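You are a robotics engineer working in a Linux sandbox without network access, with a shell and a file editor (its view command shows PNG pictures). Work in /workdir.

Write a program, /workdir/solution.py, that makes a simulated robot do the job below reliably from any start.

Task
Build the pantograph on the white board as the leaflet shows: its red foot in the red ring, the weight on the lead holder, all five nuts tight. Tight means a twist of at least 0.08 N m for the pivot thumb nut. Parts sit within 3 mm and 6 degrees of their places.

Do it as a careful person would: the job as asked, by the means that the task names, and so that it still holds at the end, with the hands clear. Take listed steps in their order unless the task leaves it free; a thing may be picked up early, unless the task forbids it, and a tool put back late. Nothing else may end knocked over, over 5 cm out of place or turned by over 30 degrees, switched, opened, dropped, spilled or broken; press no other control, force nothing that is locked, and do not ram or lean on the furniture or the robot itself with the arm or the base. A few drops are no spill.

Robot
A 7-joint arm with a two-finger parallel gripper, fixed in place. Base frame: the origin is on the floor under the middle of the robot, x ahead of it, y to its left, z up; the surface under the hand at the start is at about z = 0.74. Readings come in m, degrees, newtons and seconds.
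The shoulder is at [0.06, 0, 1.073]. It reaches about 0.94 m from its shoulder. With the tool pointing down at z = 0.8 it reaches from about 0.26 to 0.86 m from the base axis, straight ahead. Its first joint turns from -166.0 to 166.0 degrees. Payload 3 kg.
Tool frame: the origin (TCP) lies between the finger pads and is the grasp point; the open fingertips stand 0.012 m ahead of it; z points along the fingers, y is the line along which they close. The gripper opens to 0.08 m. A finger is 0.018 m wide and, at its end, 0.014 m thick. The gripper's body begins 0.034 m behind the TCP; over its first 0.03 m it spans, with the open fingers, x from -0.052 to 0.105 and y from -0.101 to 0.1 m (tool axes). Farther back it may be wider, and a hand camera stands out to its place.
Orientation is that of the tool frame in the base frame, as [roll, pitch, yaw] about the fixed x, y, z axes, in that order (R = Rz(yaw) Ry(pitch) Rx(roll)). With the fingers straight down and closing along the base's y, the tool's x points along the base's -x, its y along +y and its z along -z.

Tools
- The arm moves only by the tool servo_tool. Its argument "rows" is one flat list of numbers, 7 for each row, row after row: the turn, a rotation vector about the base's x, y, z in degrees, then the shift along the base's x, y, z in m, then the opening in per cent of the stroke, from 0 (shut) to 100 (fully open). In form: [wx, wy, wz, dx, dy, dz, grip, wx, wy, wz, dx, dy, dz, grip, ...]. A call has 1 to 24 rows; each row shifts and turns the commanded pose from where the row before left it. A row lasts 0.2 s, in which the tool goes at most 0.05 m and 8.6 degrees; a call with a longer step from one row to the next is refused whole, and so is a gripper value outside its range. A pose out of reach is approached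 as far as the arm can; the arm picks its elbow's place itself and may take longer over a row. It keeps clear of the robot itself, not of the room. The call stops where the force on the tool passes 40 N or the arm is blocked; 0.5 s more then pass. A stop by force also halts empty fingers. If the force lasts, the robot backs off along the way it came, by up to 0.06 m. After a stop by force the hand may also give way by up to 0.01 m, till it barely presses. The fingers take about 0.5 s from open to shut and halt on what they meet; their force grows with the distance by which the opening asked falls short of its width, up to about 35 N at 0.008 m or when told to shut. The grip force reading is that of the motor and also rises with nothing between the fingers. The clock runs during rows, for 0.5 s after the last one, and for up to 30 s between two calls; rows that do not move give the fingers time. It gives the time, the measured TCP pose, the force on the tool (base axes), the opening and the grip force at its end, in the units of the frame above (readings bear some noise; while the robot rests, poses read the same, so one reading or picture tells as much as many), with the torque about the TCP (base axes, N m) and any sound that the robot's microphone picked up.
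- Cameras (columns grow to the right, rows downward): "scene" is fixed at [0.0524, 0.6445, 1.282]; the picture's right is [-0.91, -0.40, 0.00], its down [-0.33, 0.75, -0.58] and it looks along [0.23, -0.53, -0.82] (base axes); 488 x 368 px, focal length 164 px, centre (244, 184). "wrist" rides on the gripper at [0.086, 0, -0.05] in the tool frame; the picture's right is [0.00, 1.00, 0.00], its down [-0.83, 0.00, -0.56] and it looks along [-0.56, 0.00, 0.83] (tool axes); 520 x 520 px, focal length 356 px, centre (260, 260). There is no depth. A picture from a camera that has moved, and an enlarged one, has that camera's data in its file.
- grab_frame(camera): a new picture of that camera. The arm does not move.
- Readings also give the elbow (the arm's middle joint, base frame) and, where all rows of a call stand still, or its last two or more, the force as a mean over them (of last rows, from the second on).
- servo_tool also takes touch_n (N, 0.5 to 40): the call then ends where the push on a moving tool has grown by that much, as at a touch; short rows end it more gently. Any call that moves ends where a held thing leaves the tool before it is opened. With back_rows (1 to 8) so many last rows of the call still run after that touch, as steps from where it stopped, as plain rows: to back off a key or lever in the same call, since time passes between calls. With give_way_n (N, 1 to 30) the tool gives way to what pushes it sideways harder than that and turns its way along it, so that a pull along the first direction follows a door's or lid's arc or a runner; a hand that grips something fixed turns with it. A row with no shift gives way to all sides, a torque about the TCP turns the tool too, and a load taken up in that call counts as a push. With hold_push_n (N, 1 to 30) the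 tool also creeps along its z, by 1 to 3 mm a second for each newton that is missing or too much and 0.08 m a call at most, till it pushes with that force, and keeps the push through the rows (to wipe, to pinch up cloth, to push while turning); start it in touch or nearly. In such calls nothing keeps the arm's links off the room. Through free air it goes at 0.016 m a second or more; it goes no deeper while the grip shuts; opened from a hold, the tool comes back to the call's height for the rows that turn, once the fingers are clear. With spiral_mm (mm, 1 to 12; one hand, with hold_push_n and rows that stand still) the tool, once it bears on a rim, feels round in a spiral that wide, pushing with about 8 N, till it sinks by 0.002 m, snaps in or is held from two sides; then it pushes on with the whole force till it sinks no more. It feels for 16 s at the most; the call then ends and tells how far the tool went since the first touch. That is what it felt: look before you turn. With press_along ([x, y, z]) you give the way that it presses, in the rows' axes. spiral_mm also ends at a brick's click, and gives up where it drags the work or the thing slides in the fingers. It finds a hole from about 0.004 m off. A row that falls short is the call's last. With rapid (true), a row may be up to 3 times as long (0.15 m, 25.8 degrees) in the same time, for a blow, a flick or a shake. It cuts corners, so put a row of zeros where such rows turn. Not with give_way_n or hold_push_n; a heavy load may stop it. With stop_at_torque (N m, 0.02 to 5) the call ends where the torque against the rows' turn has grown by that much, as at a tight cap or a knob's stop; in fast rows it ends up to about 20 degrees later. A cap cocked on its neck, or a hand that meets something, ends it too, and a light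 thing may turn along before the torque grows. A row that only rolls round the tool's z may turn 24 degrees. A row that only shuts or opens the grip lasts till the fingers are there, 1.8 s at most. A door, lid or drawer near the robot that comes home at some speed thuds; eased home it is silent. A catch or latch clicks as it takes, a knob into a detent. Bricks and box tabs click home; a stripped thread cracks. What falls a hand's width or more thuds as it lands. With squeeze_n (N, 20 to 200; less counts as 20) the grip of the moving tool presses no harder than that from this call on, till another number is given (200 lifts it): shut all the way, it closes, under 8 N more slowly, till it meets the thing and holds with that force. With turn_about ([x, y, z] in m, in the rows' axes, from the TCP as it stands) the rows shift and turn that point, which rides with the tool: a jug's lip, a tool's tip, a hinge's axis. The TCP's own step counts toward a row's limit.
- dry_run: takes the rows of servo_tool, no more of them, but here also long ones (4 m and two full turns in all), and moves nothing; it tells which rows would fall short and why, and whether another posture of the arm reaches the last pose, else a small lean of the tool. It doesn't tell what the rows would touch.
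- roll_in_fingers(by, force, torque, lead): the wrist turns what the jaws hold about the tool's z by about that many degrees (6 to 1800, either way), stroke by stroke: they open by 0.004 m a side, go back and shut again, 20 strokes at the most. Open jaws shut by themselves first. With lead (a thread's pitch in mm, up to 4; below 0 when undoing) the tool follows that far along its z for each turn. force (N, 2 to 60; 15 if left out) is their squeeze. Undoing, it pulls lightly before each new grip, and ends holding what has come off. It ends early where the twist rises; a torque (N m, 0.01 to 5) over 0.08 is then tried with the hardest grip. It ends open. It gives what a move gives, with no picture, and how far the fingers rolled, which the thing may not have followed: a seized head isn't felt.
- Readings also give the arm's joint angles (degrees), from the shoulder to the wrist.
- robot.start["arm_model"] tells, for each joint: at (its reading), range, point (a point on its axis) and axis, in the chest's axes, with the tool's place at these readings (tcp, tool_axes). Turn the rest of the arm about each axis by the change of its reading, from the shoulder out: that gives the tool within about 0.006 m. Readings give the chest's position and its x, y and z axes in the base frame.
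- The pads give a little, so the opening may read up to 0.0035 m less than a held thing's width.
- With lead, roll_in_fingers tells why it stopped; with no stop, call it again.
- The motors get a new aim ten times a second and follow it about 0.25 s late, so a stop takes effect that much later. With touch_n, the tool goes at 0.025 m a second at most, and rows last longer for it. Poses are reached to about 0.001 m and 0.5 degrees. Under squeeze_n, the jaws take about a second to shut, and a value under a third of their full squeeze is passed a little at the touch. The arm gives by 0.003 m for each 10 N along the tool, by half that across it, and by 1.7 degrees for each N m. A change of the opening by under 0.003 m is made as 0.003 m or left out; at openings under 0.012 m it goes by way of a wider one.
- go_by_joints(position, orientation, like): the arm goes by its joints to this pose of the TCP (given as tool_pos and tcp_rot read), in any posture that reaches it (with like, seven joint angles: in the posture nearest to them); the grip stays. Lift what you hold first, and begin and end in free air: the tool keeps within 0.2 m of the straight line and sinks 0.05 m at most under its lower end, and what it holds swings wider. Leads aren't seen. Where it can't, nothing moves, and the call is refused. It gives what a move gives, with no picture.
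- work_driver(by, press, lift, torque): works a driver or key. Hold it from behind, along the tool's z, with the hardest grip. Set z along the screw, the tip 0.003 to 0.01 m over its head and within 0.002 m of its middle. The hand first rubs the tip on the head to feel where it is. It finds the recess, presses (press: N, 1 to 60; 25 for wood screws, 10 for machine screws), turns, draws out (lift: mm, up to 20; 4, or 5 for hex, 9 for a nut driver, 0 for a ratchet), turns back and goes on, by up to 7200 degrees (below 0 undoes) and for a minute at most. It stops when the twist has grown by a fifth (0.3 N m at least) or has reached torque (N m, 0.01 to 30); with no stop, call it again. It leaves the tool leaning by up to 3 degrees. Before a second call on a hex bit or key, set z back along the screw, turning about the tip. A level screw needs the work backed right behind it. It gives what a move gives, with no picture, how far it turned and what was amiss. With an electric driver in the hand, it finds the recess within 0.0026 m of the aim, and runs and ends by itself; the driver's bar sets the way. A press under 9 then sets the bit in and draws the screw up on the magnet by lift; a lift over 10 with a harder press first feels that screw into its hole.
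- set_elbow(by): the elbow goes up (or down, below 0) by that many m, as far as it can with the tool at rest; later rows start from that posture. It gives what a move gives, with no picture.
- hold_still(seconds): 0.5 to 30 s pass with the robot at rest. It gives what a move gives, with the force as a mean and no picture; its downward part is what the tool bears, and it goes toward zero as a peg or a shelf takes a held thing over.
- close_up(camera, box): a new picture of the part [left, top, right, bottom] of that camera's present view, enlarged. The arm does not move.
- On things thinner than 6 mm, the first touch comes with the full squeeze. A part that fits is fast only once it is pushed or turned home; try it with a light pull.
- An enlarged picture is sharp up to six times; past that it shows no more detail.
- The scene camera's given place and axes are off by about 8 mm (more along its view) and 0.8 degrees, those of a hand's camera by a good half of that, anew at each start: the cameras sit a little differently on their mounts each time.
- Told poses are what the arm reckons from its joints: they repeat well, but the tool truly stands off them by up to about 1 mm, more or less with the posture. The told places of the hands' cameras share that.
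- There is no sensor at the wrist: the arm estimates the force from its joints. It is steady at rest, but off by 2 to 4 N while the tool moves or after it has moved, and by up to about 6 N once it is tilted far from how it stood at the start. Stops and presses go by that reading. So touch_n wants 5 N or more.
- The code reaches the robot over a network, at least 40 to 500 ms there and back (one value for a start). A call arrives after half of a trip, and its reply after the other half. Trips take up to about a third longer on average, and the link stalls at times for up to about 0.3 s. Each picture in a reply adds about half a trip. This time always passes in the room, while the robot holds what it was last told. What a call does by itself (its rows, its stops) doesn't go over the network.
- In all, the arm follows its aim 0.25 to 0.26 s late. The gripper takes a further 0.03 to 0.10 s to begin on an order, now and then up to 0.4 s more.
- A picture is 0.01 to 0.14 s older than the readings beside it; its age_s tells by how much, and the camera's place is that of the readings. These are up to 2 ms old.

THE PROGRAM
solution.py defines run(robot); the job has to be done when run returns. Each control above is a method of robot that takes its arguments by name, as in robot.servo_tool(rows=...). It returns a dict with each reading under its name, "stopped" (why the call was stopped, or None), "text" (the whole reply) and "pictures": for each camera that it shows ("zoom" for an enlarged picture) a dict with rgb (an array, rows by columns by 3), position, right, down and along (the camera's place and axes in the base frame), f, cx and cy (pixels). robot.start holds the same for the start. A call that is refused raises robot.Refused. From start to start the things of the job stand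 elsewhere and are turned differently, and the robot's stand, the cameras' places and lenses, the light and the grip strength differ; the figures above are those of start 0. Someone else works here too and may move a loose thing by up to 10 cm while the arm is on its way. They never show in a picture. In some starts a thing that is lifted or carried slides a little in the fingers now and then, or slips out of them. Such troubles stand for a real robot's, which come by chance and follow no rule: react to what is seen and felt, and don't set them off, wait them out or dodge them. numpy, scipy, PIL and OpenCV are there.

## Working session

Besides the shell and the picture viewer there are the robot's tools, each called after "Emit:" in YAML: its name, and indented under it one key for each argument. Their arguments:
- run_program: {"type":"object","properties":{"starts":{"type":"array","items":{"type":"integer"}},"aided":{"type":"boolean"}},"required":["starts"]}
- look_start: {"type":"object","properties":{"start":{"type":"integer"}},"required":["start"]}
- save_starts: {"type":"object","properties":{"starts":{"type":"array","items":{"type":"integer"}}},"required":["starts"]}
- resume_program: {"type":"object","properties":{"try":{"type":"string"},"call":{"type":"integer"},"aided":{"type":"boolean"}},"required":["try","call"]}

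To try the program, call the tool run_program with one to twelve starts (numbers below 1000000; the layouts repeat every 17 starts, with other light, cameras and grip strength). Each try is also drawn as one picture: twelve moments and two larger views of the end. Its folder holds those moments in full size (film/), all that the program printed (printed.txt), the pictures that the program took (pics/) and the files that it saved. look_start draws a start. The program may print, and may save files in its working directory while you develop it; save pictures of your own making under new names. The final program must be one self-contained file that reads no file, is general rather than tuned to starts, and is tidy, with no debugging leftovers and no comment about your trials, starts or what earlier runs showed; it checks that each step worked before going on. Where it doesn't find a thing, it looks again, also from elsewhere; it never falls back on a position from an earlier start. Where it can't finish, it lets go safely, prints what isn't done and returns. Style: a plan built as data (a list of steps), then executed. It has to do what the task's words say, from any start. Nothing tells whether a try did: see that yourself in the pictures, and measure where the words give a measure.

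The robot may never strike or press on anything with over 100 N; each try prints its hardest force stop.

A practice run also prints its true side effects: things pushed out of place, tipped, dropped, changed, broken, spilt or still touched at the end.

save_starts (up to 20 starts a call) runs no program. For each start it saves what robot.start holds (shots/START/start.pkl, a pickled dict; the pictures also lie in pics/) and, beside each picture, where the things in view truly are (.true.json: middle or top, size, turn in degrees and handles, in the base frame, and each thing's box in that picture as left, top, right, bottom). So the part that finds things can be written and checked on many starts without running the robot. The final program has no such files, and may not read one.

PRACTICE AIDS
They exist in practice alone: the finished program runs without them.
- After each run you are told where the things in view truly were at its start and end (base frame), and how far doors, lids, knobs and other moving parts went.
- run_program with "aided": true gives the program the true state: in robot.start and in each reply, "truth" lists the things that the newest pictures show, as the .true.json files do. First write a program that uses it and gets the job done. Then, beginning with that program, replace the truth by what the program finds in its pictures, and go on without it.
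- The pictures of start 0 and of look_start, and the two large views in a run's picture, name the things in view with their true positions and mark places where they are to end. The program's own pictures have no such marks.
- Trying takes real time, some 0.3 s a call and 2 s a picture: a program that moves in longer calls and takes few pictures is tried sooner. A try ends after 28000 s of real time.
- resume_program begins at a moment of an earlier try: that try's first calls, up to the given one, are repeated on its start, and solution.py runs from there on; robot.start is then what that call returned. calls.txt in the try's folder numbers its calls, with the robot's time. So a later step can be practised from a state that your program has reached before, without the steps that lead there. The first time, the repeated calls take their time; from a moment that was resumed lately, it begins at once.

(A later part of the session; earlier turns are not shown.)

```bash
cd /workdir && cat dev/src/d_shapes.py dev/src/e_fit.py dev/src/f_spot.py
```

```text
# ---------------------------------------------------------------------------------------------
# Shapes of the parts
# ---------------------------------------------------------------------------------------------

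@dataclass(frozen=True, eq=False)
class Shape:
    """A part in its own frame: z is up from its underside, x runs along a bar from its first hole or stud."""
    name: str
    middle: tuple
    slabs: tuple = ()    # x from, x to, half width, z from, z to
    drums: tuple = ()    # x, radius, z from, z to
    circles: tuple = ()  # x, radius, z, weight
    width: float = 0.0   # between the fingers
    colour: str = ""
    marks: tuple = ()    # x, radius, z and colour of rings that tell its ends apart
    top: float = 0.0     # height of its top face over the floor, as it lies in the kit
    grip: float = 0.0    # how far ahead of the TCP its middle is held

    def hides(self, eye, points, skin=0.2):
        """Whether the part's own body lies on the line of sight to each point."""
        rays = points - eye + 1e-9
        hidden = np.zeros(len(points), bool)
        for x0, x1, half, z0, z1 in self.slabs:
            a = (np.array([x0, -half, z0]) + skin - eye) / rays
            b = (np.array([x1, half, z1]) - skin - eye) / rays
            enter, leave = np.minimum(a, b).max(1), np.maximum(a, b).min(1)
            hidden |= (enter < leave) & (enter < 1) & (leave > 0)
        for x, radius, z0, z1 in self.drums:
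            start = eye[:2] - [x, 0]
            square = (rays[:, :2] ** 2).sum(1)
            nearest = -(rays[:, :2] @ start) / square
            spread = nearest ** 2 - (start @ start - (radius - skin) ** 2) / square
            half = np.sqrt(spread.clip(0))
            a, b = (z0 + skin - eye[2]) / rays[:, 2], (z1 - skin - eye[2]) / rays[:, 2]
            enter, leave = np.maximum(nearest - half, np.minimum(a, b)), np.minimum(nearest + half, np.maximum(a, b))
            hidden |= (enter < leave) & (enter < 1) & (leave > 0)
        return hidden

    def edges(self, eye):
        """Points, directions and weights of the edges that show from this eye."""
        pieces = []

        def line(a, b, spacing, outward=None):
            a, b = np.array(a, float), np.array(b, float)
            count = int(np.clip(np.linalg.norm(b - a) / spacing, 2, 60))
            points = a + (np.arange(count)[:, None] + 0.5) / count * (b - a)
            points, weight = points[~self.hides(eye, points)], 1.0
            if outward is not None:
                normal = unit(np.cross(b - a, a - eye))
                normal *= np.sign(normal @ outward)
                if (normal * outward).min() < -1e-9:
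                    normal, weight = unit(outward), 0.5
                points = points + ROUNDING * (normal - outward)
            pieces.append(np.c_[points, np.tile([*unit(b - a), weight], (len(points), 1))])

        for x0, x1, half, z0, z1 in self.slabs:
            for z, up in ((z0, -1), (z1, 1)):
                for x, side in ((x0, -1), (x1, 1)):
                    line((x0, side * half, z), (x1, side * half, z), 4.0, np.array([0, side, up]))
                    line((x, 1 - half, z), (x, half - 1, z), 2.0, np.array([side, 0, up]))
        for x, radius, z0, z1 in self.drums:
            distance = np.hypot(eye[0] - x, eye[1])
            if distance > 0.25 * abs(eye[2] - z1) + radius:
                for side in (-1, 1):
                    foot = [x, 0, 0] + radius * towards(
                        bearing(eye[:2] - [x, 0]) + side * np.degrees(np.arccos(radius / distance)))
                    line(foot + z0 * UP, foot + z1 * UP, 1.5)
        for x, radius, z, weight in self.circles:
            angles = np.linspace(0, 2 * np.pi, int(12 + 3 * radius), endpoint=False)
            c, s, one = np.cos(angles), np.sin(angles), np.ones(len(angles))
            circle = np.c_[x + radius * c, radius * s, z * one, -s, c, 0 * one, weight * one]
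            pieces.append(circle[~self.hides(eye, circle[:, :3])])
        edges = np.concatenate(pieces)
        return edges[:, :3], edges[:, 3:6], edges[:, 6]

    def boxes(self):
        return np.array([((x0, -half, z0), (x1, half, z1)) for x0, x1, half, z0, z1 in self.slabs]
                        + [((x - r, -r, z0), (x + r, r, z1)) for x, r, z0, z1 in self.drums], float)

    @lru_cache(maxsize=None)
    def hull(self, spacing=4.0):
        """Points all over the part's outside."""
        points = []
        for x0, x1, half, z0, z1 in self.slabs:
            points.append(box_points((x0, -half, z0), (x1, half, z1), spacing))
        for x, radius, z0, z1 in self.drums:
            points += [ring(x, share * radius, z) for share in (0.4, 1)
                       for z in np.linspace(z0, z1, int((z1 - z0) / spacing) + 2)]
        return np.concatenate(points)


def ring(x, radius, z):
    return np.array([x, 0, z]) + radius * np.array([towards(angle) for angle in range(0, 360, 20)])


def box_points(low, high, spacing):
    axes = [np.linspace(a, b, int(np.ceil(abs(b - a) / spacing)) + 1) for a, b in zip(low, high)]
    points = np.stack(np.meshgrid(*axes), -1).reshape(-1, 3)
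    return points[((points == low) | (points == high)).any(1)]


BAR_THICK, ROUNDING, STUD_TOP = 7.0, 1.2, 23.0


def stud_circles(x, base=BAR_THICK, top=STUD_TOP):
    return (x, 3.0, max(base, top - 8), 0.7), (x, 3.0, top - 1.5, 1.0), (x, 1.9, top, 1.0)


def hole_circles(x, radius, top, weight=1.5):
    return (x, radius, top, weight), (x, radius, 0.0, weight)


LONG_PALE = Shape(
    "long pale bar", (120, 0, 3.5), width=22.0, grip=2.5, colour="pale", top=15.0, marks=((120, 1.5, 19, "grey"), (240, 1.5, 19, "grey")),
    slabs=((-11, 251, 11, 0, 7),),
    drums=((120, 3, 7, 21.3), (240, 3, 7, 21.3), (120, 9, -8, 0), (240, 9, -8, 0)),
    circles=hole_circles(0, 3.4, 7) + stud_circles(120) + stud_circles(240))
SHORT_PALE = Shape(
    "short pale bar", (60, 0, 3.5), width=22.0, grip=2.5, colour="pale", top=15.0, marks=((0, 8, 7, "red"), (120, 1.5, 19, "grey")),
    slabs=((-11.3, 11.3, 11.3, -0.2, 7.2), (11.3, 131, 11, 0, 7)),
    drums=((0, 3, 7, 21.3), (120, 3, 7, 21.3), (0, 5, -8, 0), (120, 9, -8, 0)),
    circles=stud_circles(0) + stud_circles(120))
LONG_DARK = Shape(
    "long dark bar", (120, 0, 3.5), width=22.0, grip=3.5, colour="dark", top=28.0, marks=((240, 8, 18, "brass"),),
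    slabs=((-11, 253, 11, 0, 7),),
    drums=((240, 9.5, -6, 18), (214, 5, -19, 0)),
    circles=hole_circles(0, 3.4, 7) + hole_circles(120, 3.4, 7)
    + ((240, 9.5, 18, 1.0), (240, 6.3, 18, 1.0), (240, 9.5, 7, 1.0)))
SHORT_DARK = Shape(
    "short dark bar", (60, 0, 3.5), width=22.0, grip=3.5, colour="dark", top=19.0,
    slabs=((-11, 131, 11, 0, 7),),
    circles=hole_circles(0, 3.4, 7) + hole_circles(120, 3.4, 7))
WASHER = Shape(
    "washer", (0, 0, 2), width=19.0, grip=7.5, colour="black", top=12.0, drums=((0, 9.5, 0, 4),),
    circles=((0, 9.5, 0, 1.0), (0, 9.5, 4, 1.0)) + hole_circles(0, 3.3, 4, 0.7))
NUT = Shape(
    "nut", (0, 0, 7), width=24.0, grip=6.5, colour="brass", top=12.0,
    drums=((0, 11.9, 3.7, 11.3), (0, 11.2, 3, 12), (0, 7, 0, 3)),
    circles=((0, 11.3, 12, 1.0), (0, 11.8, 3.5, 1.0), (0, 7, 0, 1.0)) + hole_circles(0, 3.25, 12))
WEIGHT = Shape(
    "weight", (0, 0, 6), width=28.0, grip=7.5, colour="grey", top=12.0, drums=((0, 14, 0, 12),),
    circles=((0, 14, 0, 0.6), (0, 14, 12, 1.0)) + hole_circles(0, 4.35, 12))
HOLDER = Shape(
    "lead holder", (0, 0, 48), width=12.0, grip=6.0, colour="blue", top=48.0,
    drums=((0, 6, 10, 57), (0, 4, 57, 78), (0, 2, 0, 10)),
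    circles=((0, 6, 56.5, 1.0), (0, 4, 57.5, 0.5), (0, 4, 73, 1.0), (0, 3.6, 79, 1.0)))

# What the parts go onto. Each stands on the board's plane, and its middle is the point to look at.
POST_SEAT = Shape(
    "post", (0, 0, 12), drums=((0, 12, 0, 2), (0, 9, 2, 8), (0, 3, 8, 18.3)),
    circles=((0, 12, 2, 1.0), (0, 9, 8, 1.0)) + stud_circles(0, 8, 20))
RING_SEAT = Shape(
    "ring", (0, 0, 4), drums=((0, 8.5, 0, 4),), circles=((0, 8.5, 0, 0.7), (0, 8.5, 4, 1.0), (0, 5.6, 4, 1.0)))
BARE_STUD = Shape("stud", (0, 0, 24), drums=((0, 3, 15, 29.3),), circles=stud_circles(0, 15, 31))
WASHER_STUD = Shape(
    "stud with its washer", (0, 0, 24), drums=((0, 9.5, 15, 19), (0, 3, 19, 29.3)),
    circles=((0, 9.5, 19, 0.4), (0, 9.5, 15, 0.4)) + stud_circles(0, 19, 31))
STUD_TIP = Shape("stud in its hole", (0, 0, 28), drums=((0, 3, 26, 29.3),), circles=stud_circles(0, 26, 31))
POST_TIP = Shape("post in its hole", (0, 0, 17), drums=((0, 3, 15, 18.3),), circles=stud_circles(0, 15, 20))
SLEEVE = Shape(
    "sleeve", (0, 0, 35), drums=((0, 9.5, 26, 37),), circles=((0, 9.5, 37, 1.0), (0, 6.3, 37, 1.0), (0, 9.5, 26, 0.7)))
HOLDER_TOP = Shape(
    "lead holder's top", (0, 0, 70), drums=((0, 6, 48, 57), (0, 4, 57, 78)), circles=HOLDER.circles)


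# ---------------------------------------------------------------------------------------------
# Fitting shapes to pictures
# ---------------------------------------------------------------------------------------------

def colour_boost(log):
    """Stresses changes of hue over those of light and shade."""
    grey = log.mean(-1, keepdims=True)
    return ((grey + 2.5 * (log - grey)) / np.sqrt(3)).astype(np.float32)


def edge_field(image, blur, faint=0.07):
    """The doubled direction of the edge at each pixel; its length nears 1 for any clear edge."""
    smooth = cv2.GaussianBlur(image, (0, 0), blur)
    scale = 2.5 * np.hypot(blur, 1.0) / 8
    gx, gy = scale * cv2.Sobel(smooth, -1, 1, 0), scale * cv2.Sobel(smooth, -1, 0, 1)
    xx, yy, xy = (gx * gx).sum(-1), (gy * gy).sum(-1), (gx * gy).sum(-1)
    return (np.dstack([xx - yy, 2 * xy]) / (xx + yy + faint ** 2)[..., None]).astype(np.float32)


def field_of(view, blur):
    blur = round(float(np.clip(blur, 0.7, 8)) * 2) / 2
    if blur not in view.fields:
        view.fields[blur] = edge_field(colour_boost(view.log), blur)
    return view.fields[blur]


def doubled(normals):
    return np.stack([normals[..., 0] ** 2 - normals[..., 1] ** 2, 2 * normals[..., 0] * normals[..., 1]], -1)


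def pixels_per_mm(view, points):
    return view.focal / np.maximum((points - view.eye) @ view.camera[:3, 2], 20.0)


def visible_edges(view, shape, place):
    """The shape's edges that this view shows: points in its own frame, in the kit's, directions and weights."""
    local, directions, weights = shape.edges(apply(inverse(place), view.eye))
    points = apply(place, local)
    shown = view.sees(points, 3) & ~view.behind_blockers(points)
    return local[shown], points[shown], directions[shown] @ place[:3, :3].T, weights[shown]


def edge_scores(view, shape, place, offsets, tolerance):
    """How well the shape's edges lie on the picture's, from -1 to 1, for each shift of the shape."""
    _, points, directions, weights = visible_edges(view, shape, place)
    if len(points) < 8:
        return np.zeros(len(offsets))
    field = field_of(view, 0.5 * tolerance * np.median(pixels_per_mm(view, points)))
    wanted = doubled(image_normals(view, points, directions)[2]) * weights[:, None]
    return np.einsum("ijk,jk->i", sample(field, view.project(points + offsets[:, None])), wanted) / weights.sum()


def nearest_edges(view, points, directions, reach):
    """The clearest edge within reach of each point: where it is, its normal and how much it counts."""
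    pixels, along, normals = image_normals(view, points, directions)
    scale = pixels_per_mm(view, points)
    span = np.maximum(reach * scale, 2.0)
    steps = np.linspace(-1, 1, 33)
    smooth = view.smooth(np.clip(np.median(span) / 8, 0.7, 3.0))
    across = pixels[:, None] + (span[:, None] * steps)[..., None] * normals[:, None]
    half = np.maximum(span / 8, 1.0)[:, None, None] * normals[:, None]
    side = np.maximum(0.25 * scale, 1.0)[:, None, None] * along[:, None]
    change = sum(sample(smooth, across + half + k * side) - sample(smooth, across - half + k * side) for k in (-1, 0, 1))
    strength = np.linalg.norm(change, axis=-1) / 3
    crest = np.zeros(strength.shape, bool)
    crest[:, 1:-1] = (strength[:, 1:-1] >= strength[:, :-2]) & (strength[:, 1:-1] > strength[:, 2:])
    merit = crest * np.sqrt(strength) * np.exp(-0.8 * steps ** 2)
    index = merit.argmax(1)
    contrast = (crest * strength)[np.arange(len(index)), index]
    offset = span * (peak_offsets(strength, index) / 16 - 1)
    return pixels + offset[:, None] * normals, normals, contrast ** 2 / (contrast ** 2 + 0.04 ** 2)


def moved(place, pivot, x):
    """The pose after a shift and a turn about the pivot, both in the shape's own axes."""
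    rotation = turn(x[3:])
    return place @ pose(x[:3] + pivot - rotation @ pivot, rotation)


def refine(views, shape, place, doubt, reaches=(1.6, 1.0, 0.6, 0.4), expected=None):
    """Draws the shape onto the nearest edges. Doubt is how far it may shift and turn from the expected pose."""
    pivot, doubt = np.array(shape.middle, float), np.asarray(doubt, float)
    expected = place if expected is None else expected
    change = inverse(expected) @ place
    x = np.r_[apply(change, pivot) - pivot, turn_of(change[:3, :3])]
    for reach in reaches:
        place, seen = moved(expected, pivot, x), []
        for view in views:
            local, points, directions, weights = visible_edges(view, shape, place)
            if len(points) >= 8:
                pixels, normals, clear = nearest_edges(view, points, directions, reach)
                scale = pixels_per_mm(view, points)
                seen.append((view, local, pixels, normals / scale[:, None], weights * clear / (0.15 ** 2 + scale ** -2)))
        if not seen:
            break

        def misses(y):
            there = moved(expected, pivot, y)
            return np.concatenate([((v.project(apply(there, p)) - q) * n).sum(1) for v, p, q, n, _ in seen])

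        weights = np.concatenate([s[4] for s in seen])
        for _ in range(4):
            miss = misses(x)
            slope = np.stack([(misses(x + 0.01 * e) - miss) / 0.01 for e in np.eye(6)], 1)
            trust = weights / (1 + (miss / (0.35 * reach)) ** 2) ** 2
            x = x - np.linalg.solve(slope.T @ (slope * trust[:, None]) + np.diag(doubt ** -2.0),
                                    slope.T @ (miss * trust) + x / doubt ** 2)
    return moved(expected, pivot, x)


def agreement(views, shape, place, tolerance=0.3):
    """The share of the shape's edges that have a like edge of the pictures right on them."""
    hits = total = 0.0
    for view in views:
        _, points, directions, weights = visible_edges(view, shape, place)
        if len(points) >= 8:
            scale = pixels_per_mm(view, points)
            found, normals, clear = nearest_edges(view, points, directions, 2 * tolerance)
            miss = np.linalg.norm(found - view.project(points), axis=1) / np.maximum(tolerance * scale, 1.0)
            aligned = (sample(field_of(view, 0.2 * np.median(scale)), found[None])[0] * doubled(normals)).sum(1)
            hits += (weights * clear * np.exp(-0.5 * miss ** 4) * (2.5 * aligned).clip(0, 1)).sum()
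            total += weights.sum()
    return hits / max(total, 15.0)


def lattice(extents, step, axes=np.eye(3)):
    """Shifts by whole steps, up to these extents either way along the axes."""
    ticks = [step * np.arange(-(extent // step), extent // step + 1) for extent in extents]
    return np.stack(np.meshgrid(*ticks), -1).reshape(-1, 3) @ axes.T


def best_shift(views, shape, place, offsets, step):
    scores = sum(edge_scores(view, shape, place, offsets, step) for view in views)
    return scores.max(), shifted(place, offsets[scores.argmax()])


def best_fit(views, shape, coarse, doubt, step, tries, expected=None):
    """Refines the best few of the scored poses. Returns the one that agrees best with the views, and how well."""
    coarse = sorted(coarse, key=lambda entry: -entry[0])[:tries]
    reaches = [reach for reach in (4.0, 2.5, 1.6, 1.0, 0.6, 0.4) if reach <= 2 * step]
    fits = [refine(views, shape, guess, doubt, reaches, expected) for _, guess in coarse]
    scores = [agreement(views, shape, fit) for fit in fits]
    return fits[int(np.argmax(scores))], max(scores)


def locate_near(views, shape, expected, extents, doubt, swings=(0,)):
    """The shape's pose within the extents of the expected one, along the kit's axes, and its agreement."""
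    guesses = [posed(shape, apply(expected, shape.middle), turn(swing * UP) @ expected[:3, :3]) for swing in swings]
    coarse = [best_shift(views, shape, guess, lattice(extents, 0.8), 0.8) for guess in guesses]
    return best_fit(views, shape, coarse, doubt, 0.8, 3, expected)


def locate(views, shape, guesses, across, along, doubt, step=1.0, tries=3):
    """The pose near one of the guesses, across and along the line of sight, that fits best, and its agreement."""
    outline = apply(guesses[0], shape.hull(20.0))
    views = sorted(views, key=lambda view: -round(view.sees(outline).mean(), 1))

    def sight(place):
        ray = unit(apply(place, shape.middle) - views[0].eye)
        side = unit(np.cross(views[0].camera[:3, 1], ray))
        return np.array([side, np.cross(ray, side), ray]).T

    coarse = []
    for guess in guesses:
        guess = best_shift(views[:1], shape, guess, lattice((across, across, 0), step, sight(guess)), step)[1]
        coarse.append(best_shift(views, shape, guess, lattice((step, 0, along), step, sight(guess)), step))
    return best_fit(views, shape, coarse, doubt, step, tries)


def locate_in_hand(view, shape, hold):
    """The pose of a part that may have slid and tipped between the pads since it sat there so, and its agreement."""
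    pads = apply(inverse(hold), (0, 0, shape.grip))

    def tipped(turns):
        return [moved(view.tool @ hold, pads, np.r_[0, 0, 0, turned]) for turned in turns]

    sideways = (0, 0, 1) if shape.slabs else (4, 0, 0)
    near = locate([view], shape, tipped([(0, 0, 0)]), 2.4, 0, [1.5, 1, 0.5, 0.5, 2, 0.5], 0.8, 1)
    if near[1] > 0.78:
        return near
    offsets = lattice((10, 1, 10), 1.0, view.tool[:3, :3])
    coarse = [best_shift([view], shape, guess, offsets, 1.0) for guess in tipped((0, p, 0) for p in range(-30, 31, 2))]
    coarse += [best_shift([view], shape, guess, lattice((3, 2, 3), 1.0, view.tool[:3, :3]), 1.0)
               for guess in tipped(k * np.array(sideways) + (0, p, 0) for k in (-1, 1) for p in (-2, 0, 2))]
    far = best_fit([view], shape, coarse, [4, 1, 4, 2, 6, 1], 1.0, 6)
    return far if far[1] > near[1] + 0.05 else near


def upright(axis):
    """The least turn that takes the z axis to this axis."""
    hinge = np.cross(UP, axis)
    return turn(angle_between(UP, axis) * (unit(hinge) if np.linalg.norm(hinge) > 1e-6 else np.array([1.0, 0, 0])))


def posed(shape, middle, rotation):
    return pose(np.asarray(middle) - rotation @ np.array(shape.middle, float), rotation)


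def all_directions(count):
    z = 1 - 2 * np.arange(count) / (count - 1)
    return [np.sqrt(1 - h * h) * towards(137.508 * k) + h * UP for k, h in enumerate(z)]


# ---------------------------------------------------------------------------------------------
# Spotting parts in wide views
# ---------------------------------------------------------------------------------------------

SEARCH_LOW, SEARCH_HIGH = np.array([-520.0, -235.0]), np.array([520.0, 240.0])

# Log red over green, green over blue and green, against those of the tray, and their spreads.
COLOURS = {
    "pale": ((0.04, 0.04, -0.1), (0.08, 0.10, 0.7)),
    "dark": ((0.14, -0.06, -0.7), (0.06, 0.08, 0.45)),
    "brass": ((0.08, 0.65, -0.3), (0.15, 0.24, 0.9)),
    "grey": ((-0.11, -0.20, -0.4), (0.055, 0.08, 0.6)),
    "black": ((-0.14, -0.27, -1.4), (0.08, 0.10, 0.4)),
    "blue": ((-0.38, -0.78, -0.9), (0.22, 0.2, 0.7)),
    "red": ((0.8, -0.3, -0.9), (0.3, 0.25, 0.9)),
}


def tones(log):
    return np.stack([log[..., 0] - log[..., 1], log[..., 1] - log[..., 2], log[..., 1]], -1)


def tray_tone(views):
    """The colour of the bare tray, which all other colours are judged against."""
    points = np.concatenate([plane_grid((x, 0), (105, 160), TRAY_Z, 5).reshape(-1, 3) for x in (-320, 320)])
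    seen = np.concatenate([tones(sample(v.log, v.project(points)[None])[0])[v.sees(points)] for v in views])
    return np.array([np.median(seen[:, 0]), np.median(seen[:, 1]), np.percentile(seen[:, 2], 70)])


def likeness(log, colour, tone):
    middle, spread = COLOURS[colour]
    return np.exp(-0.5 * (((tones(log) - tone - middle) / spread) ** 2).sum(-1)).astype(np.float32)


def colour_at(views, points, colour, tone):
    """How like the colour these points are, in the view where they are most like it."""
    values = [likeness(sample(v.log, v.project(points)[None])[0], colour, tone)[v.sees(points)] for v in views]
    return max([float(v.mean()) for v in values if len(v) >= 3], default=0.0)


def overhead(views, shape, tone, step):
    """The views redrawn from above at the height of the shape's top: grid, likeness of colour and edge field."""
    z = TRAY_Z + shape.top
    coarse = plane_grid((SEARCH_LOW + SEARCH_HIGH) / 2, (SEARCH_HIGH - SEARCH_LOW) / 2, z, 10.0).reshape(-1, 3)
    covered = coarse[np.any([view.inside(view.project(coarse)) for view in views], 0)]
    low, high = covered[:, :2].min(0), covered[:, :2].max(0)
    grid = plane_grid((low + high) / 2, (high - low) / 2 + 10, z, step)
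    layers, total = 0.0, 1e-6
    for view in views:
        log = sample(view.log, view.project(grid))
        shown = cv2.erode(view.sees(grid).astype(np.float32), np.ones((5, 5), np.uint8))
        weight = (shown * unit(view.eye - grid)[..., 2] ** 8)[..., None].astype(np.float32)
        layers = layers + weight * np.dstack([likeness(log, shape.colour, tone), edge_field(colour_boost(log), 1.0)])
        total = total + weight
    layers = layers / total
    return grid, layers[..., 0].copy(), layers[..., 1:].copy()


def peaks(score, least, apart, most=12):
    score, found = score.copy(), []
    while len(found) < most and score.max() > least:
        row, column = np.unravel_index(score.argmax(), score.shape)
        found.append((float(score[row, column]), row, column))
        cv2.circle(score, (int(column), int(row)), int(apart), -1.0, -1)
    return found


def spot_round(views, shape, tone):
    """Scores and middles of what looks like this round part, by its colour and its rim."""
    grid, like, field = overhead(views, shape, tone, 1.0)
    radius = shape.width / 2
    x, y = np.meshgrid(*[np.arange(-24.0, 25.0)] * 2)
    distance = np.hypot(x, y) + 1e-6

    def mean_over(image, mask, weights=1.0):
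        kernel = (mask * weights / mask.sum()).astype(np.float32)
        return cv2.filter2D(image, -1, kernel, borderType=cv2.BORDER_CONSTANT)

    score = (mean_over(like, (distance < radius - 1) & (distance > 0.4 * radius))
             - mean_over(like, (distance > radius + 5) & (distance < radius + 9)))
    if shape is not HOLDER:
        wanted = doubled(np.dstack([x, y]) / distance[..., None])
        score += sum(mean_over(field[..., k], np.abs(distance - radius) < 0.8, wanted[..., k]) for k in (0, 1))
    return [(value, grid[row, column], 0.0) for value, row, column in peaks(score, 0.3, 1.5 * radius + 4)]


def spot_bar(views, shape, tone, step=1.5):
    """Scores, middles and bearings of what looks like this bar, by its four edges and its colour."""
    grid, like, field = overhead(views, shape, tone, step)
    length, half = (shape.slabs[-1][1] - shape.slabs[0][0]) / step, shape.width / 2 / step
    rows, columns = like.shape
    size = int(np.hypot(rows, columns))
    best, yaws = np.zeros(like.shape, np.float32), np.zeros(like.shape)
    for yaw in np.arange(0, 180, 180 / length * 1.5):
        warp = cv2.getRotationMatrix2D((columns / 2, rows / 2), yaw, 1.0)
        warp[:, 2] += ((size - columns) / 2, (size - rows) / 2)
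        ends = cv2.warpAffine(field @ doubled(towards(yaw)).astype(np.float32), warp, (size, size))
        sides = cv2.blur(-ends, (int(length), 1))
        ends = cv2.blur(ends, (3, int(2 * half)))
        sides = [np.roll(sides, round(k * half), 0) for k in (-1, 1)]
        ends = [np.roll(ends, round(k * length / 2), 1) for k in (-1, 1)]
        inner = cv2.blur(cv2.warpAffine(like, warp, (size, size)), (int(length), int(1.5 * half)))
        score = (0.4 * sum(sides) + 0.5 * np.minimum(*sides) + 0.3 * sum(ends)) * np.minimum(2 * inner, 1)
        score = cv2.warpAffine(score, warp, (columns, rows), flags=cv2.WARP_INVERSE_MAP | cv2.INTER_LINEAR)
        yaws[score > best] = yaw
        best = np.maximum(best, score)
    return [(value, grid[row, column], yaws[row, column]) for value, row, column in peaks(best, 0.35, 20, 5)]
```

```bash
cd /workdir && cat dev/src/g_bench.py dev/src/h_plan.py
```

```text
# ---------------------------------------------------------------------------------------------
# What lies where, and how much room it leaves
# ---------------------------------------------------------------------------------------------

STOCK = {LONG_DARK: 1, LONG_PALE: 1, SHORT_DARK: 1, SHORT_PALE: 1, HOLDER: 1, WEIGHT: 1, WASHER: 4, NUT: 5}
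JUST_HANDLED = 3.0
LEAST_SCORE = {"pale": 0.6, "dark": 0.6, "blue": 0.3, "grey": 0.7, "black": 0.7, "brass": 0.5}

# What is fixed to the kit's tray and board: middle, half size and top.
STAND = np.array([-315.0, 110.0])
PEGS = [np.array([-385.0, y]) for y in (-105, -45, 15, 75)]
PEG_SHOULDER = -2.0
FIXTURES = [((-250, -95), (20, 5), -2), ((250, -80), (20, 5), 11), ((250, 75), (20, 5), 11),
            ((315, -25), (20, 5), 2), ((315, -95), (20, 5), 2), ((-201, 0), (6, 18), 0), ((201, 0), (6, 18), 0),
            (STAND, (12, 12), 23), (POST, (9, 9), 8), (POST, (2.5, 2.5), 20), (RING, (8, 8), 4),
            *[(peg, (3, 3), 3) for peg in PEGS]]
WRIST_BOXES = [((-27, -101, -100), (27, 101, -34)), ((-52, -22, -100), (0, 22, -46)),
               ((0, -25, -100), (112, 25, -47)), ((-55, -55, -260), (55, 55, -100))]


def hand_boxes(opening):
    half = opening / 2
    fingers = [((-wide, half + inner, top), (wide, half + outer, tip)) for inner, outer, wide, top, tip in FINGER_BOXES]
    others = [((low[0], -high[1], low[2]), (high[0], -low[1], high[2])) for low, high in fingers]
    return np.array(fingers + others + WRIST_BOXES, float)


def corners_of(boxes):
    picks = np.array([[i, j, k] for i in (0, 1) for j in (0, 1) for k in (0, 1)], bool)
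    return np.where(picks, boxes[:, None, 1], boxes[:, None, 0])


def fixed_points():
    points = [box_points((x - a, y - b, TRAY_Z), (x + a, y + b, top), 4.0) for (x, y), (a, b), top in FIXTURES]
    for (a, b), z in ((BOARD_HALF, 0.0), (TRAY_HALF, TRAY_Z)):
        points += [np.linspace((s * a, -b, z), (s * a, b, z), 60) for s in (-1, 1)]
        points += [np.linspace((-a, s * b, z), (a, s * b, z), 150) for s in (-1, 1)]
    return np.concatenate(points)


def room_behind(points):
    """Distance to the space behind the tray, which is left to the leaflet and whatever else lies there."""
    x, y, z = np.moveaxis(points, -1, 0)
    leaflet = np.max([0.9 * (176 + 0.5 * (z - TABLE_Z) - y), z - 260, x - 290, -380 - x], 0)
    return np.minimum(leaflet, np.maximum(174 - y, z - 25))


def room(frame, boxes, obstacles):
    """For each box that rides on the frame, its distance to the floor or the nearest obstacle."""
    corners = apply(frame, corners_of(boxes))
    free = np.minimum(corners[..., 2] - floor_at(corners), room_behind(corners)).min(1)
    local = apply(inverse(frame), obstacles)
    local = local[((local > boxes[:, 0].min(0) - 30) & (local < boxes[:, 1].max(0) + 30)).all(1)]
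    outside = np.maximum(np.maximum(boxes[:, None, 0] - local, local - boxes[:, None, 1]), 0)
    return np.minimum(free, np.sqrt((outside ** 2).sum(-1).min(1, initial=900.0)))


@dataclass(eq=False)
class Part:
    shape: Shape
    place: np.ndarray
    score: float = 1.0
    fitted: bool = False

    @property
    def middle(self):
        return apply(self.place, self.shape.middle)

    @property
    def tilt(self):
        return angle_between(self.place[:3, 2], UP)

    def covers(self, point, margin):
        """Whether the point lies over or under the part."""
        outline = apply(self.place, self.shape.hull())
        return np.linalg.norm(outline[:, :2] - point[:2], axis=1).min() < margin


def strays(shape, place, goal):
    """How far the part's two ends lie from where the goal has them, along the goal's axes."""
    ends = np.outer((0, 2), shape.middle)
    local = apply(inverse(goal) @ place, ends)
    if shape is SHORT_DARK:
        local[:, :2] = local[np.argsort(local[:, 0]), :2]
    return local - ends


def resting_height(shape, xy):
    """Height of a round part's underside where it stands upright."""
    if shape is WASHER and min(np.linalg.norm(xy - peg) for peg in PEGS) < 4:
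        return PEG_SHOULDER
    return float(floor_at(xy))


def marks_seen(views, shape, place, tone):
    return sum(colour_at(views, apply(place, ring(x, radius, z)), colour, tone)
               for x, radius, z, colour in shape.marks) / max(len(shape.marks), 1)


def fit_bar(views, shape, middle, yaw, tone, tilts=((0, 0), (0, -4), (0, 4))):
    """The pose of a bar that lies about there, either way round, and its agreement with the views."""
    doubt, fits = [8, 8, 8, 1, 3, 3], []
    guesses = [posed(shape, middle, turn([0, 0, yaw]) @ turn([0, pitch, 0]) @ turn([roll, 0, 0])) for roll, pitch in tilts]
    first = locate(views, shape, guesses, 5, 22, doubt, step=2.0, tries=2)[0]
    for place in (first, first @ flat_pose((2 * shape.middle[0], 0), 0, 180)):
        offsets = np.outer(np.arange(-60.0, 60.1), place[:3, 0])
        scores = sum(edge_scores(view, shape, place, offsets, 1.0) for view in views)
        for _, _, index in peaks(scores[None] + 1.0, 0.0, 4, 2):
            there = refine(views, shape, shifted(place, offsets[index]), doubt, (2.5, 1.6, 1.0, 0.6, 0.4))
            score = agreement(views, shape, there)
            fits.append((score + 0.5 * marks_seen(views, shape, there, tone), score, there))
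    _, score, place = max(fits, key=lambda fit: fit[0])
    return place, score


def fit_round(views, shape, guess):
    """The pose of a round part that lies about there, any way up, and its agreement with the views."""
    middle, fits = apply(guess, shape.middle), []
    axes = [axis for axis in all_directions(150) if shape in (NUT, HOLDER) or axis[2] > -0.1]
    for tried, along, free in (([UP], 16, 5), ([-UP] * (shape is NUT), 16, 5), (axes, 36, 20)):
        if tried and (len(tried) == 1 or max(fit for fit, _ in fits) < 0.75):
            guesses = [posed(shape, middle, upright(axis)) for axis in tried]
            place, fit = locate(views, shape, guesses, 8, along, [5, 5, 5, free, free, 1], tries=6)
            outside = apply(place, shape.hull())
            sunk = (floor_at(outside) - outside[:, 2]).max()
            fits.append((fit - np.clip(0.1 * (sunk - 1.5), 0, 0.25), place))
    fit, place = max(fits, key=lambda entry: entry[0])
    middle, axis = apply(place, shape.middle), place[:3, 2]
    if shape in (WASHER, WEIGHT) and axis[2] < 0:
        axis = -axis
    if abs(axis[2]) > np.cos(np.radians(12)) and shape is not HOLDER:
        axis = np.sign(axis[2]) * UP
    place = posed(shape, middle, upright(axis))
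    rest = resting_height(shape, middle[:2])
    if axis[2] == 1 and abs(place[2, 3] - rest) < 3:
        place = refine(views, shape, flat_pose(middle, rest), [2, 2, 0.01, 0.01, 0.01, 0.01])
    return place, fit


class Bench:
    """The parts as last seen."""

    def __init__(self):
        self.parts, self.dismissed, self.tone, self.fixed = [], [], None, fixed_points()

    def loose(self, shape):
        return [part for part in self.parts if part.shape is shape and not part.fitted]

    def likeliest(self, shape):
        def merit(part):
            return part.score - sum(other.shape is shape and np.linalg.norm(other.middle - part.middle) < 15
                                    for other in self.dismissed)

        return max(self.loose(shape), key=merit, default=None)

    def dismiss(self, part):
        self.parts = [other for other in self.parts if other is not part]
        self.dismissed.append(part)

    def is_double(self, part):
        """Whether what was taken for a loose part is one that has been fitted."""
        return any(p.fitted and np.linalg.norm(p.middle - part.middle) < 6 for p in self.parts if p.shape is part.shape)

    def confirm(self, part):
        """Drops what was taken for another part in the same place."""
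        self.parts = [other for other in self.parts if other is part or other.fitted or other.shape.slabs
                      or part.shape.slabs or np.linalg.norm((other.middle - part.middle)[:2]) > 11]

    def obstacles(self, without=None):
        return np.concatenate([self.fixed] + [apply(p.place, p.shape.hull()) for p in self.parts if p is not without])

    def in_front_of(self, part):
        """The shapes and poses of the parts that may hide some of this one."""
        return [(p.shape, p.place) for p in self.parts if p is not part and (p.fitted or p.shape.slabs or p.shape is HOLDER)
                and np.linalg.norm(p.middle - part.middle) < 250]

    def explained(self, views, shape, score, middle, yaw):
        """Whether something known accounts for what was spotted there."""
        if shape.slabs:
            return any(p.shape.slabs and p.shape.colour == shape.colour
                       and all(p.covers(middle + s * towards(yaw), 6) for s in (-40, 0, 40)) for p in self.parts)
        known = [(p.shape, p.place) for p in self.parts
                 if not p.shape.slabs and (p.fitted or p.shape is shape or p.score > score + 0.3)]
        known += [(SLEEVE, p.place @ pose((2 * PITCH, 0, -19))) for p in self.parts if p.shape is LONG_DARK]
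        eye = max((view.eye for view in views), key=lambda eye: unit(eye - middle)[2])
        return room_behind(middle) < -5 or any(
            other.hides(apply(inverse(place), eye), apply(inverse(place), [middle + 0.1 * (middle - eye)]), -1.0)[0]
            for other, place in known + [(POST_SEAT, flat_pose(POST, 0))])

    def take_stock(self, views, shapes=tuple(STOCK)):
        """Forgets the loose parts of these shapes that the views should show, and notes those that they do."""
        self.parts = [p for p in self.parts if p.fitted or p.shape not in shapes
                      or not any(view.sees(apply(p.place, p.shape.hull(20.0)), 12).all() for view in views)]
        shapes = [s for s in shapes if sum(p.fitted and p.shape is s for p in self.parts) < STOCK[s]]
        for shape in (s for s in shapes if s.slabs):
            for score, middle, yaw in spot_bar(views, shape, self.tone):
                if score > LEAST_SCORE[shape.colour] and not self.explained(views, shape, score, middle, yaw):
                    place, fit = fit_bar(views, shape, middle - BAR_THICK / 2 * UP, yaw, self.tone)
                    if fit > 0.45:
                        self.parts = [p for p in self.parts if p.shape is not shape] + [Part(shape, place, score)]
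                        break
        spotted = [(*spot, shape) for shape in shapes if not shape.slabs for spot in spot_round(views, shape, self.tone)]
        if HOLDER in shapes:
            spotted.append((LEAST_SCORE["blue"], np.array([*STAND, TRAY_Z + HOLDER.top]), 0.0, HOLDER))
        for score, middle, yaw, shape in sorted(spotted, key=lambda spot: -spot[0]):
            if score >= LEAST_SCORE[shape.colour] and not self.explained(views, shape, score, middle, yaw):
                self.parts.append(Part(shape, flat_pose(middle, resting_height(shape, middle[:2])), score))


# ---------------------------------------------------------------------------------------------
# Choosing where the hand goes
# ---------------------------------------------------------------------------------------------

FLOOR_GAP = 1.3
LEANS = (0, 12, -12, 22, -20, 32, -27, 42, 50)


def crowding(arm, tool, opening, obstacles):
    """The cost of a pose: endless where the hand cannot go, small where it has room."""
    if not arm.reaches(tool):
        return np.inf
    free = room(tool, hand_boxes(opening), obstacles)
    if free[:4].min() < 0.4 or free[4:].min() < 3:
        return np.inf
    lean = angle_between(tool[:3, 2], -UP)
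    return (np.exp(-free[:4] / 2.5).sum() + np.exp(-free[4:] / 6).sum() + lean / 60
            + (abs(arm.wrist_turn(tool) - 45) / 150) ** 4)


def above_floor(tool, opening):
    """The pose, lifted if the fingertips would not clear the floor."""
    tips = apply(tool, corners_of(hand_boxes(opening)[:4])).reshape(-1, 3)
    return raised(tool, max(0.0, FLOOR_GAP - (tips[:, 2] - floor_at(tips)).min()))


def grasps(part, leans):
    """Poses and openings with which the hand could take the part."""
    shape, axis = part.shape, part.place[:3, 2]
    if shape.slabs:
        holds = [(side * part.place[:3, 1], apply(part.place, (PITCH / 2 + side * offset, 0, BAR_THICK / 2)), cost)
                 for side in (-1, 1) for offset, cost in ((18, 0), (12, 0.2), (24, 0.3), (0, 0.6), (36, 0.8))]
    else:
        level = unit(np.cross(axis, UP)) if 1 < part.tilt < 179 else unit(np.cross(axis, (1, 0, 0)))
        closings = [turn(angle * axis) @ level for angle in range(0, 360, 15)]
        holds = [(closing, part.middle, 3 * abs(closing[2])) for closing in closings if abs(closing[2]) < 0.3]
    for closing, point, cost in holds:
        down = -axis if shape.slabs else unit(closing[2] * closing - UP)
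        for lean in leans:
            along = turn(lean * closing) @ down
            tool = pose(point + shape.grip * UP, np.array([np.cross(closing, along), closing, along]).T)
            for spare, tight in ((13, 0), (7, 0.4)):
                lifted = above_floor(tool, shape.width + spare)
                x, _, z = apply(inverse(lifted), point)
                if abs(x) < 8 and z < 11.6:
                    yield lifted, shape.width + spare, cost + tight + 0.15 * (lifted[2, 3] - tool[2, 3])


def squeezes(bar):
    """Poses and openings with which the hand could swing a fitted bar, the farther from its pivot the better."""
    for share in (0.75, 0.65, 0.3):
        point = apply(bar.place, (2 * share * bar.shape.middle[0], 0, BAR_THICK / 2 + bar.shape.grip))
        for swing in (0, 180):
            for lean in LEANS[:5]:
                tool = pose(point, hand_rotation(bearing(bar.place[:3, 0]) + swing, lean))
                yield above_floor(tool, 42), 42, 3 * (1 - share)


def placings(shape, goal, hold):
    """Tool poses that put the held part at the goal, turned any way that its shape allows."""
    if shape.slabs:
        turns = [np.eye(4)] + [flat_pose((PITCH, 0), 0, 180)] * (shape is SHORT_DARK)
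    else:
        turns = [flat_pose((0, 0), 0, angle) for angle in range(0, 360, 15)]
    return [(goal @ change @ inverse(hold), 0.0) for change in turns]


def set_downs(shape, spot, hold, heading):
    """Tool poses that put the held part down on the spot, and the cost of the tilt that each leaves it with."""
    level = np.degrees(np.arctan2(hold[0, 2], -hold[2, 2]))
    for lean in {float(np.clip(level, low, high)) for low, high in ((-28, 50), (-22, 44), (-12, 36))}:
        for swing in (0, 45, -45, 90, 135, 180):
            tool = pose(rotation=hand_rotation(heading + swing, lean))
            place = tool @ hold
            offset = np.array([*spot, float(floor_at(spot)) + 0.3]) - apply(place, shape.middle) * [1, 1, 0]
            tool = shifted(tool, offset - apply(place, shape.hull())[:, 2].min() * UP)
            tilt = angle_between(place[:3, 2], UP)
            yield above_floor(tool, shape.width + 10), min(tilt, 20) / 6 + tilt / 25


def best_of(arm, options, opening, obstacles):
    """The cost and the pose of the best among pairs of a pose and its own cost."""
    best = (np.inf, None)
    for tool, cost in sorted(options, key=lambda option: option[1]):
        if cost >= best[0]:
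            break
        best = min(best, (cost + crowding(arm, tool, opening, obstacles), tool), key=lambda option: option[0])
    return best


def choose_grasp(arm, part, options, endings, obstacles):
    """The grasp that does best, together with one of the endings that it allows if there are any, or None."""
    takes = [(cost + crowding(arm, tool, opening, obstacles), tool, opening) for tool, opening, cost in options]
    best, chosen = np.inf, None
    for cost, tool, opening in sorted(takes, key=lambda take: take[0]):
        if cost >= best - 0.3:
            break
        if endings:
            cost += best_of(arm, endings(inverse(tool) @ part.place), part.shape.width + 8, obstacles)[0]
        if cost < best:
            best, chosen = cost, (tool, opening)
    return chosen


def free_spot(arm, near, obstacles):
    """A place on the tray with room all round, in easy reach."""
    spots = np.concatenate([plane_grid((x, 0), (90, 130), TRAY_Z, 10).reshape(-1, 3) for x in (-315, 315)])
    raised_points = obstacles[obstacles[:, 2] > TRAY_Z + 1]

    def merit(spot):
        free = np.linalg.norm(raised_points[:, :2] - spot[:2], axis=1).min()
        far = np.linalg.norm(apply(arm.kit, spot)[:2] - SHOULDER[:2])
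        return min(free, 70) - 0.03 * np.linalg.norm(spot - near) - 0.4 * max(0, far - 640, 420 - far)

    return max(spots, key=merit)[:2]


def centred(shape, hold):
    """The hold once the pads have centred the part; a round part's y axis is laid along their line."""
    across = np.array([0.0, np.sign(hold[1, 1]) if shape.slabs else 1.0, 0.0])
    axis = unit(hold[:3, 2] * [1, 0, 1])
    rotation = np.array([np.cross(across, axis), across, axis]).T
    point = apply(inverse(hold), (0, 0, 0)) * [1, 0, 0] if shape.slabs else np.array(shape.middle, float)
    return squared(shape, pose(apply(hold, point) * [1, 0, 1] - rotation @ point, rotation))


def squared(shape, hold):
    """The hold, with a flat round part that is all but square to the fingers taken as just so."""
    if shape in (WASHER, NUT, WEIGHT) and angle_between(hold[:3, 2], -UP) < 3:
        return pose(hold[:3, 3], hand_rotation(0))
    return hold
```

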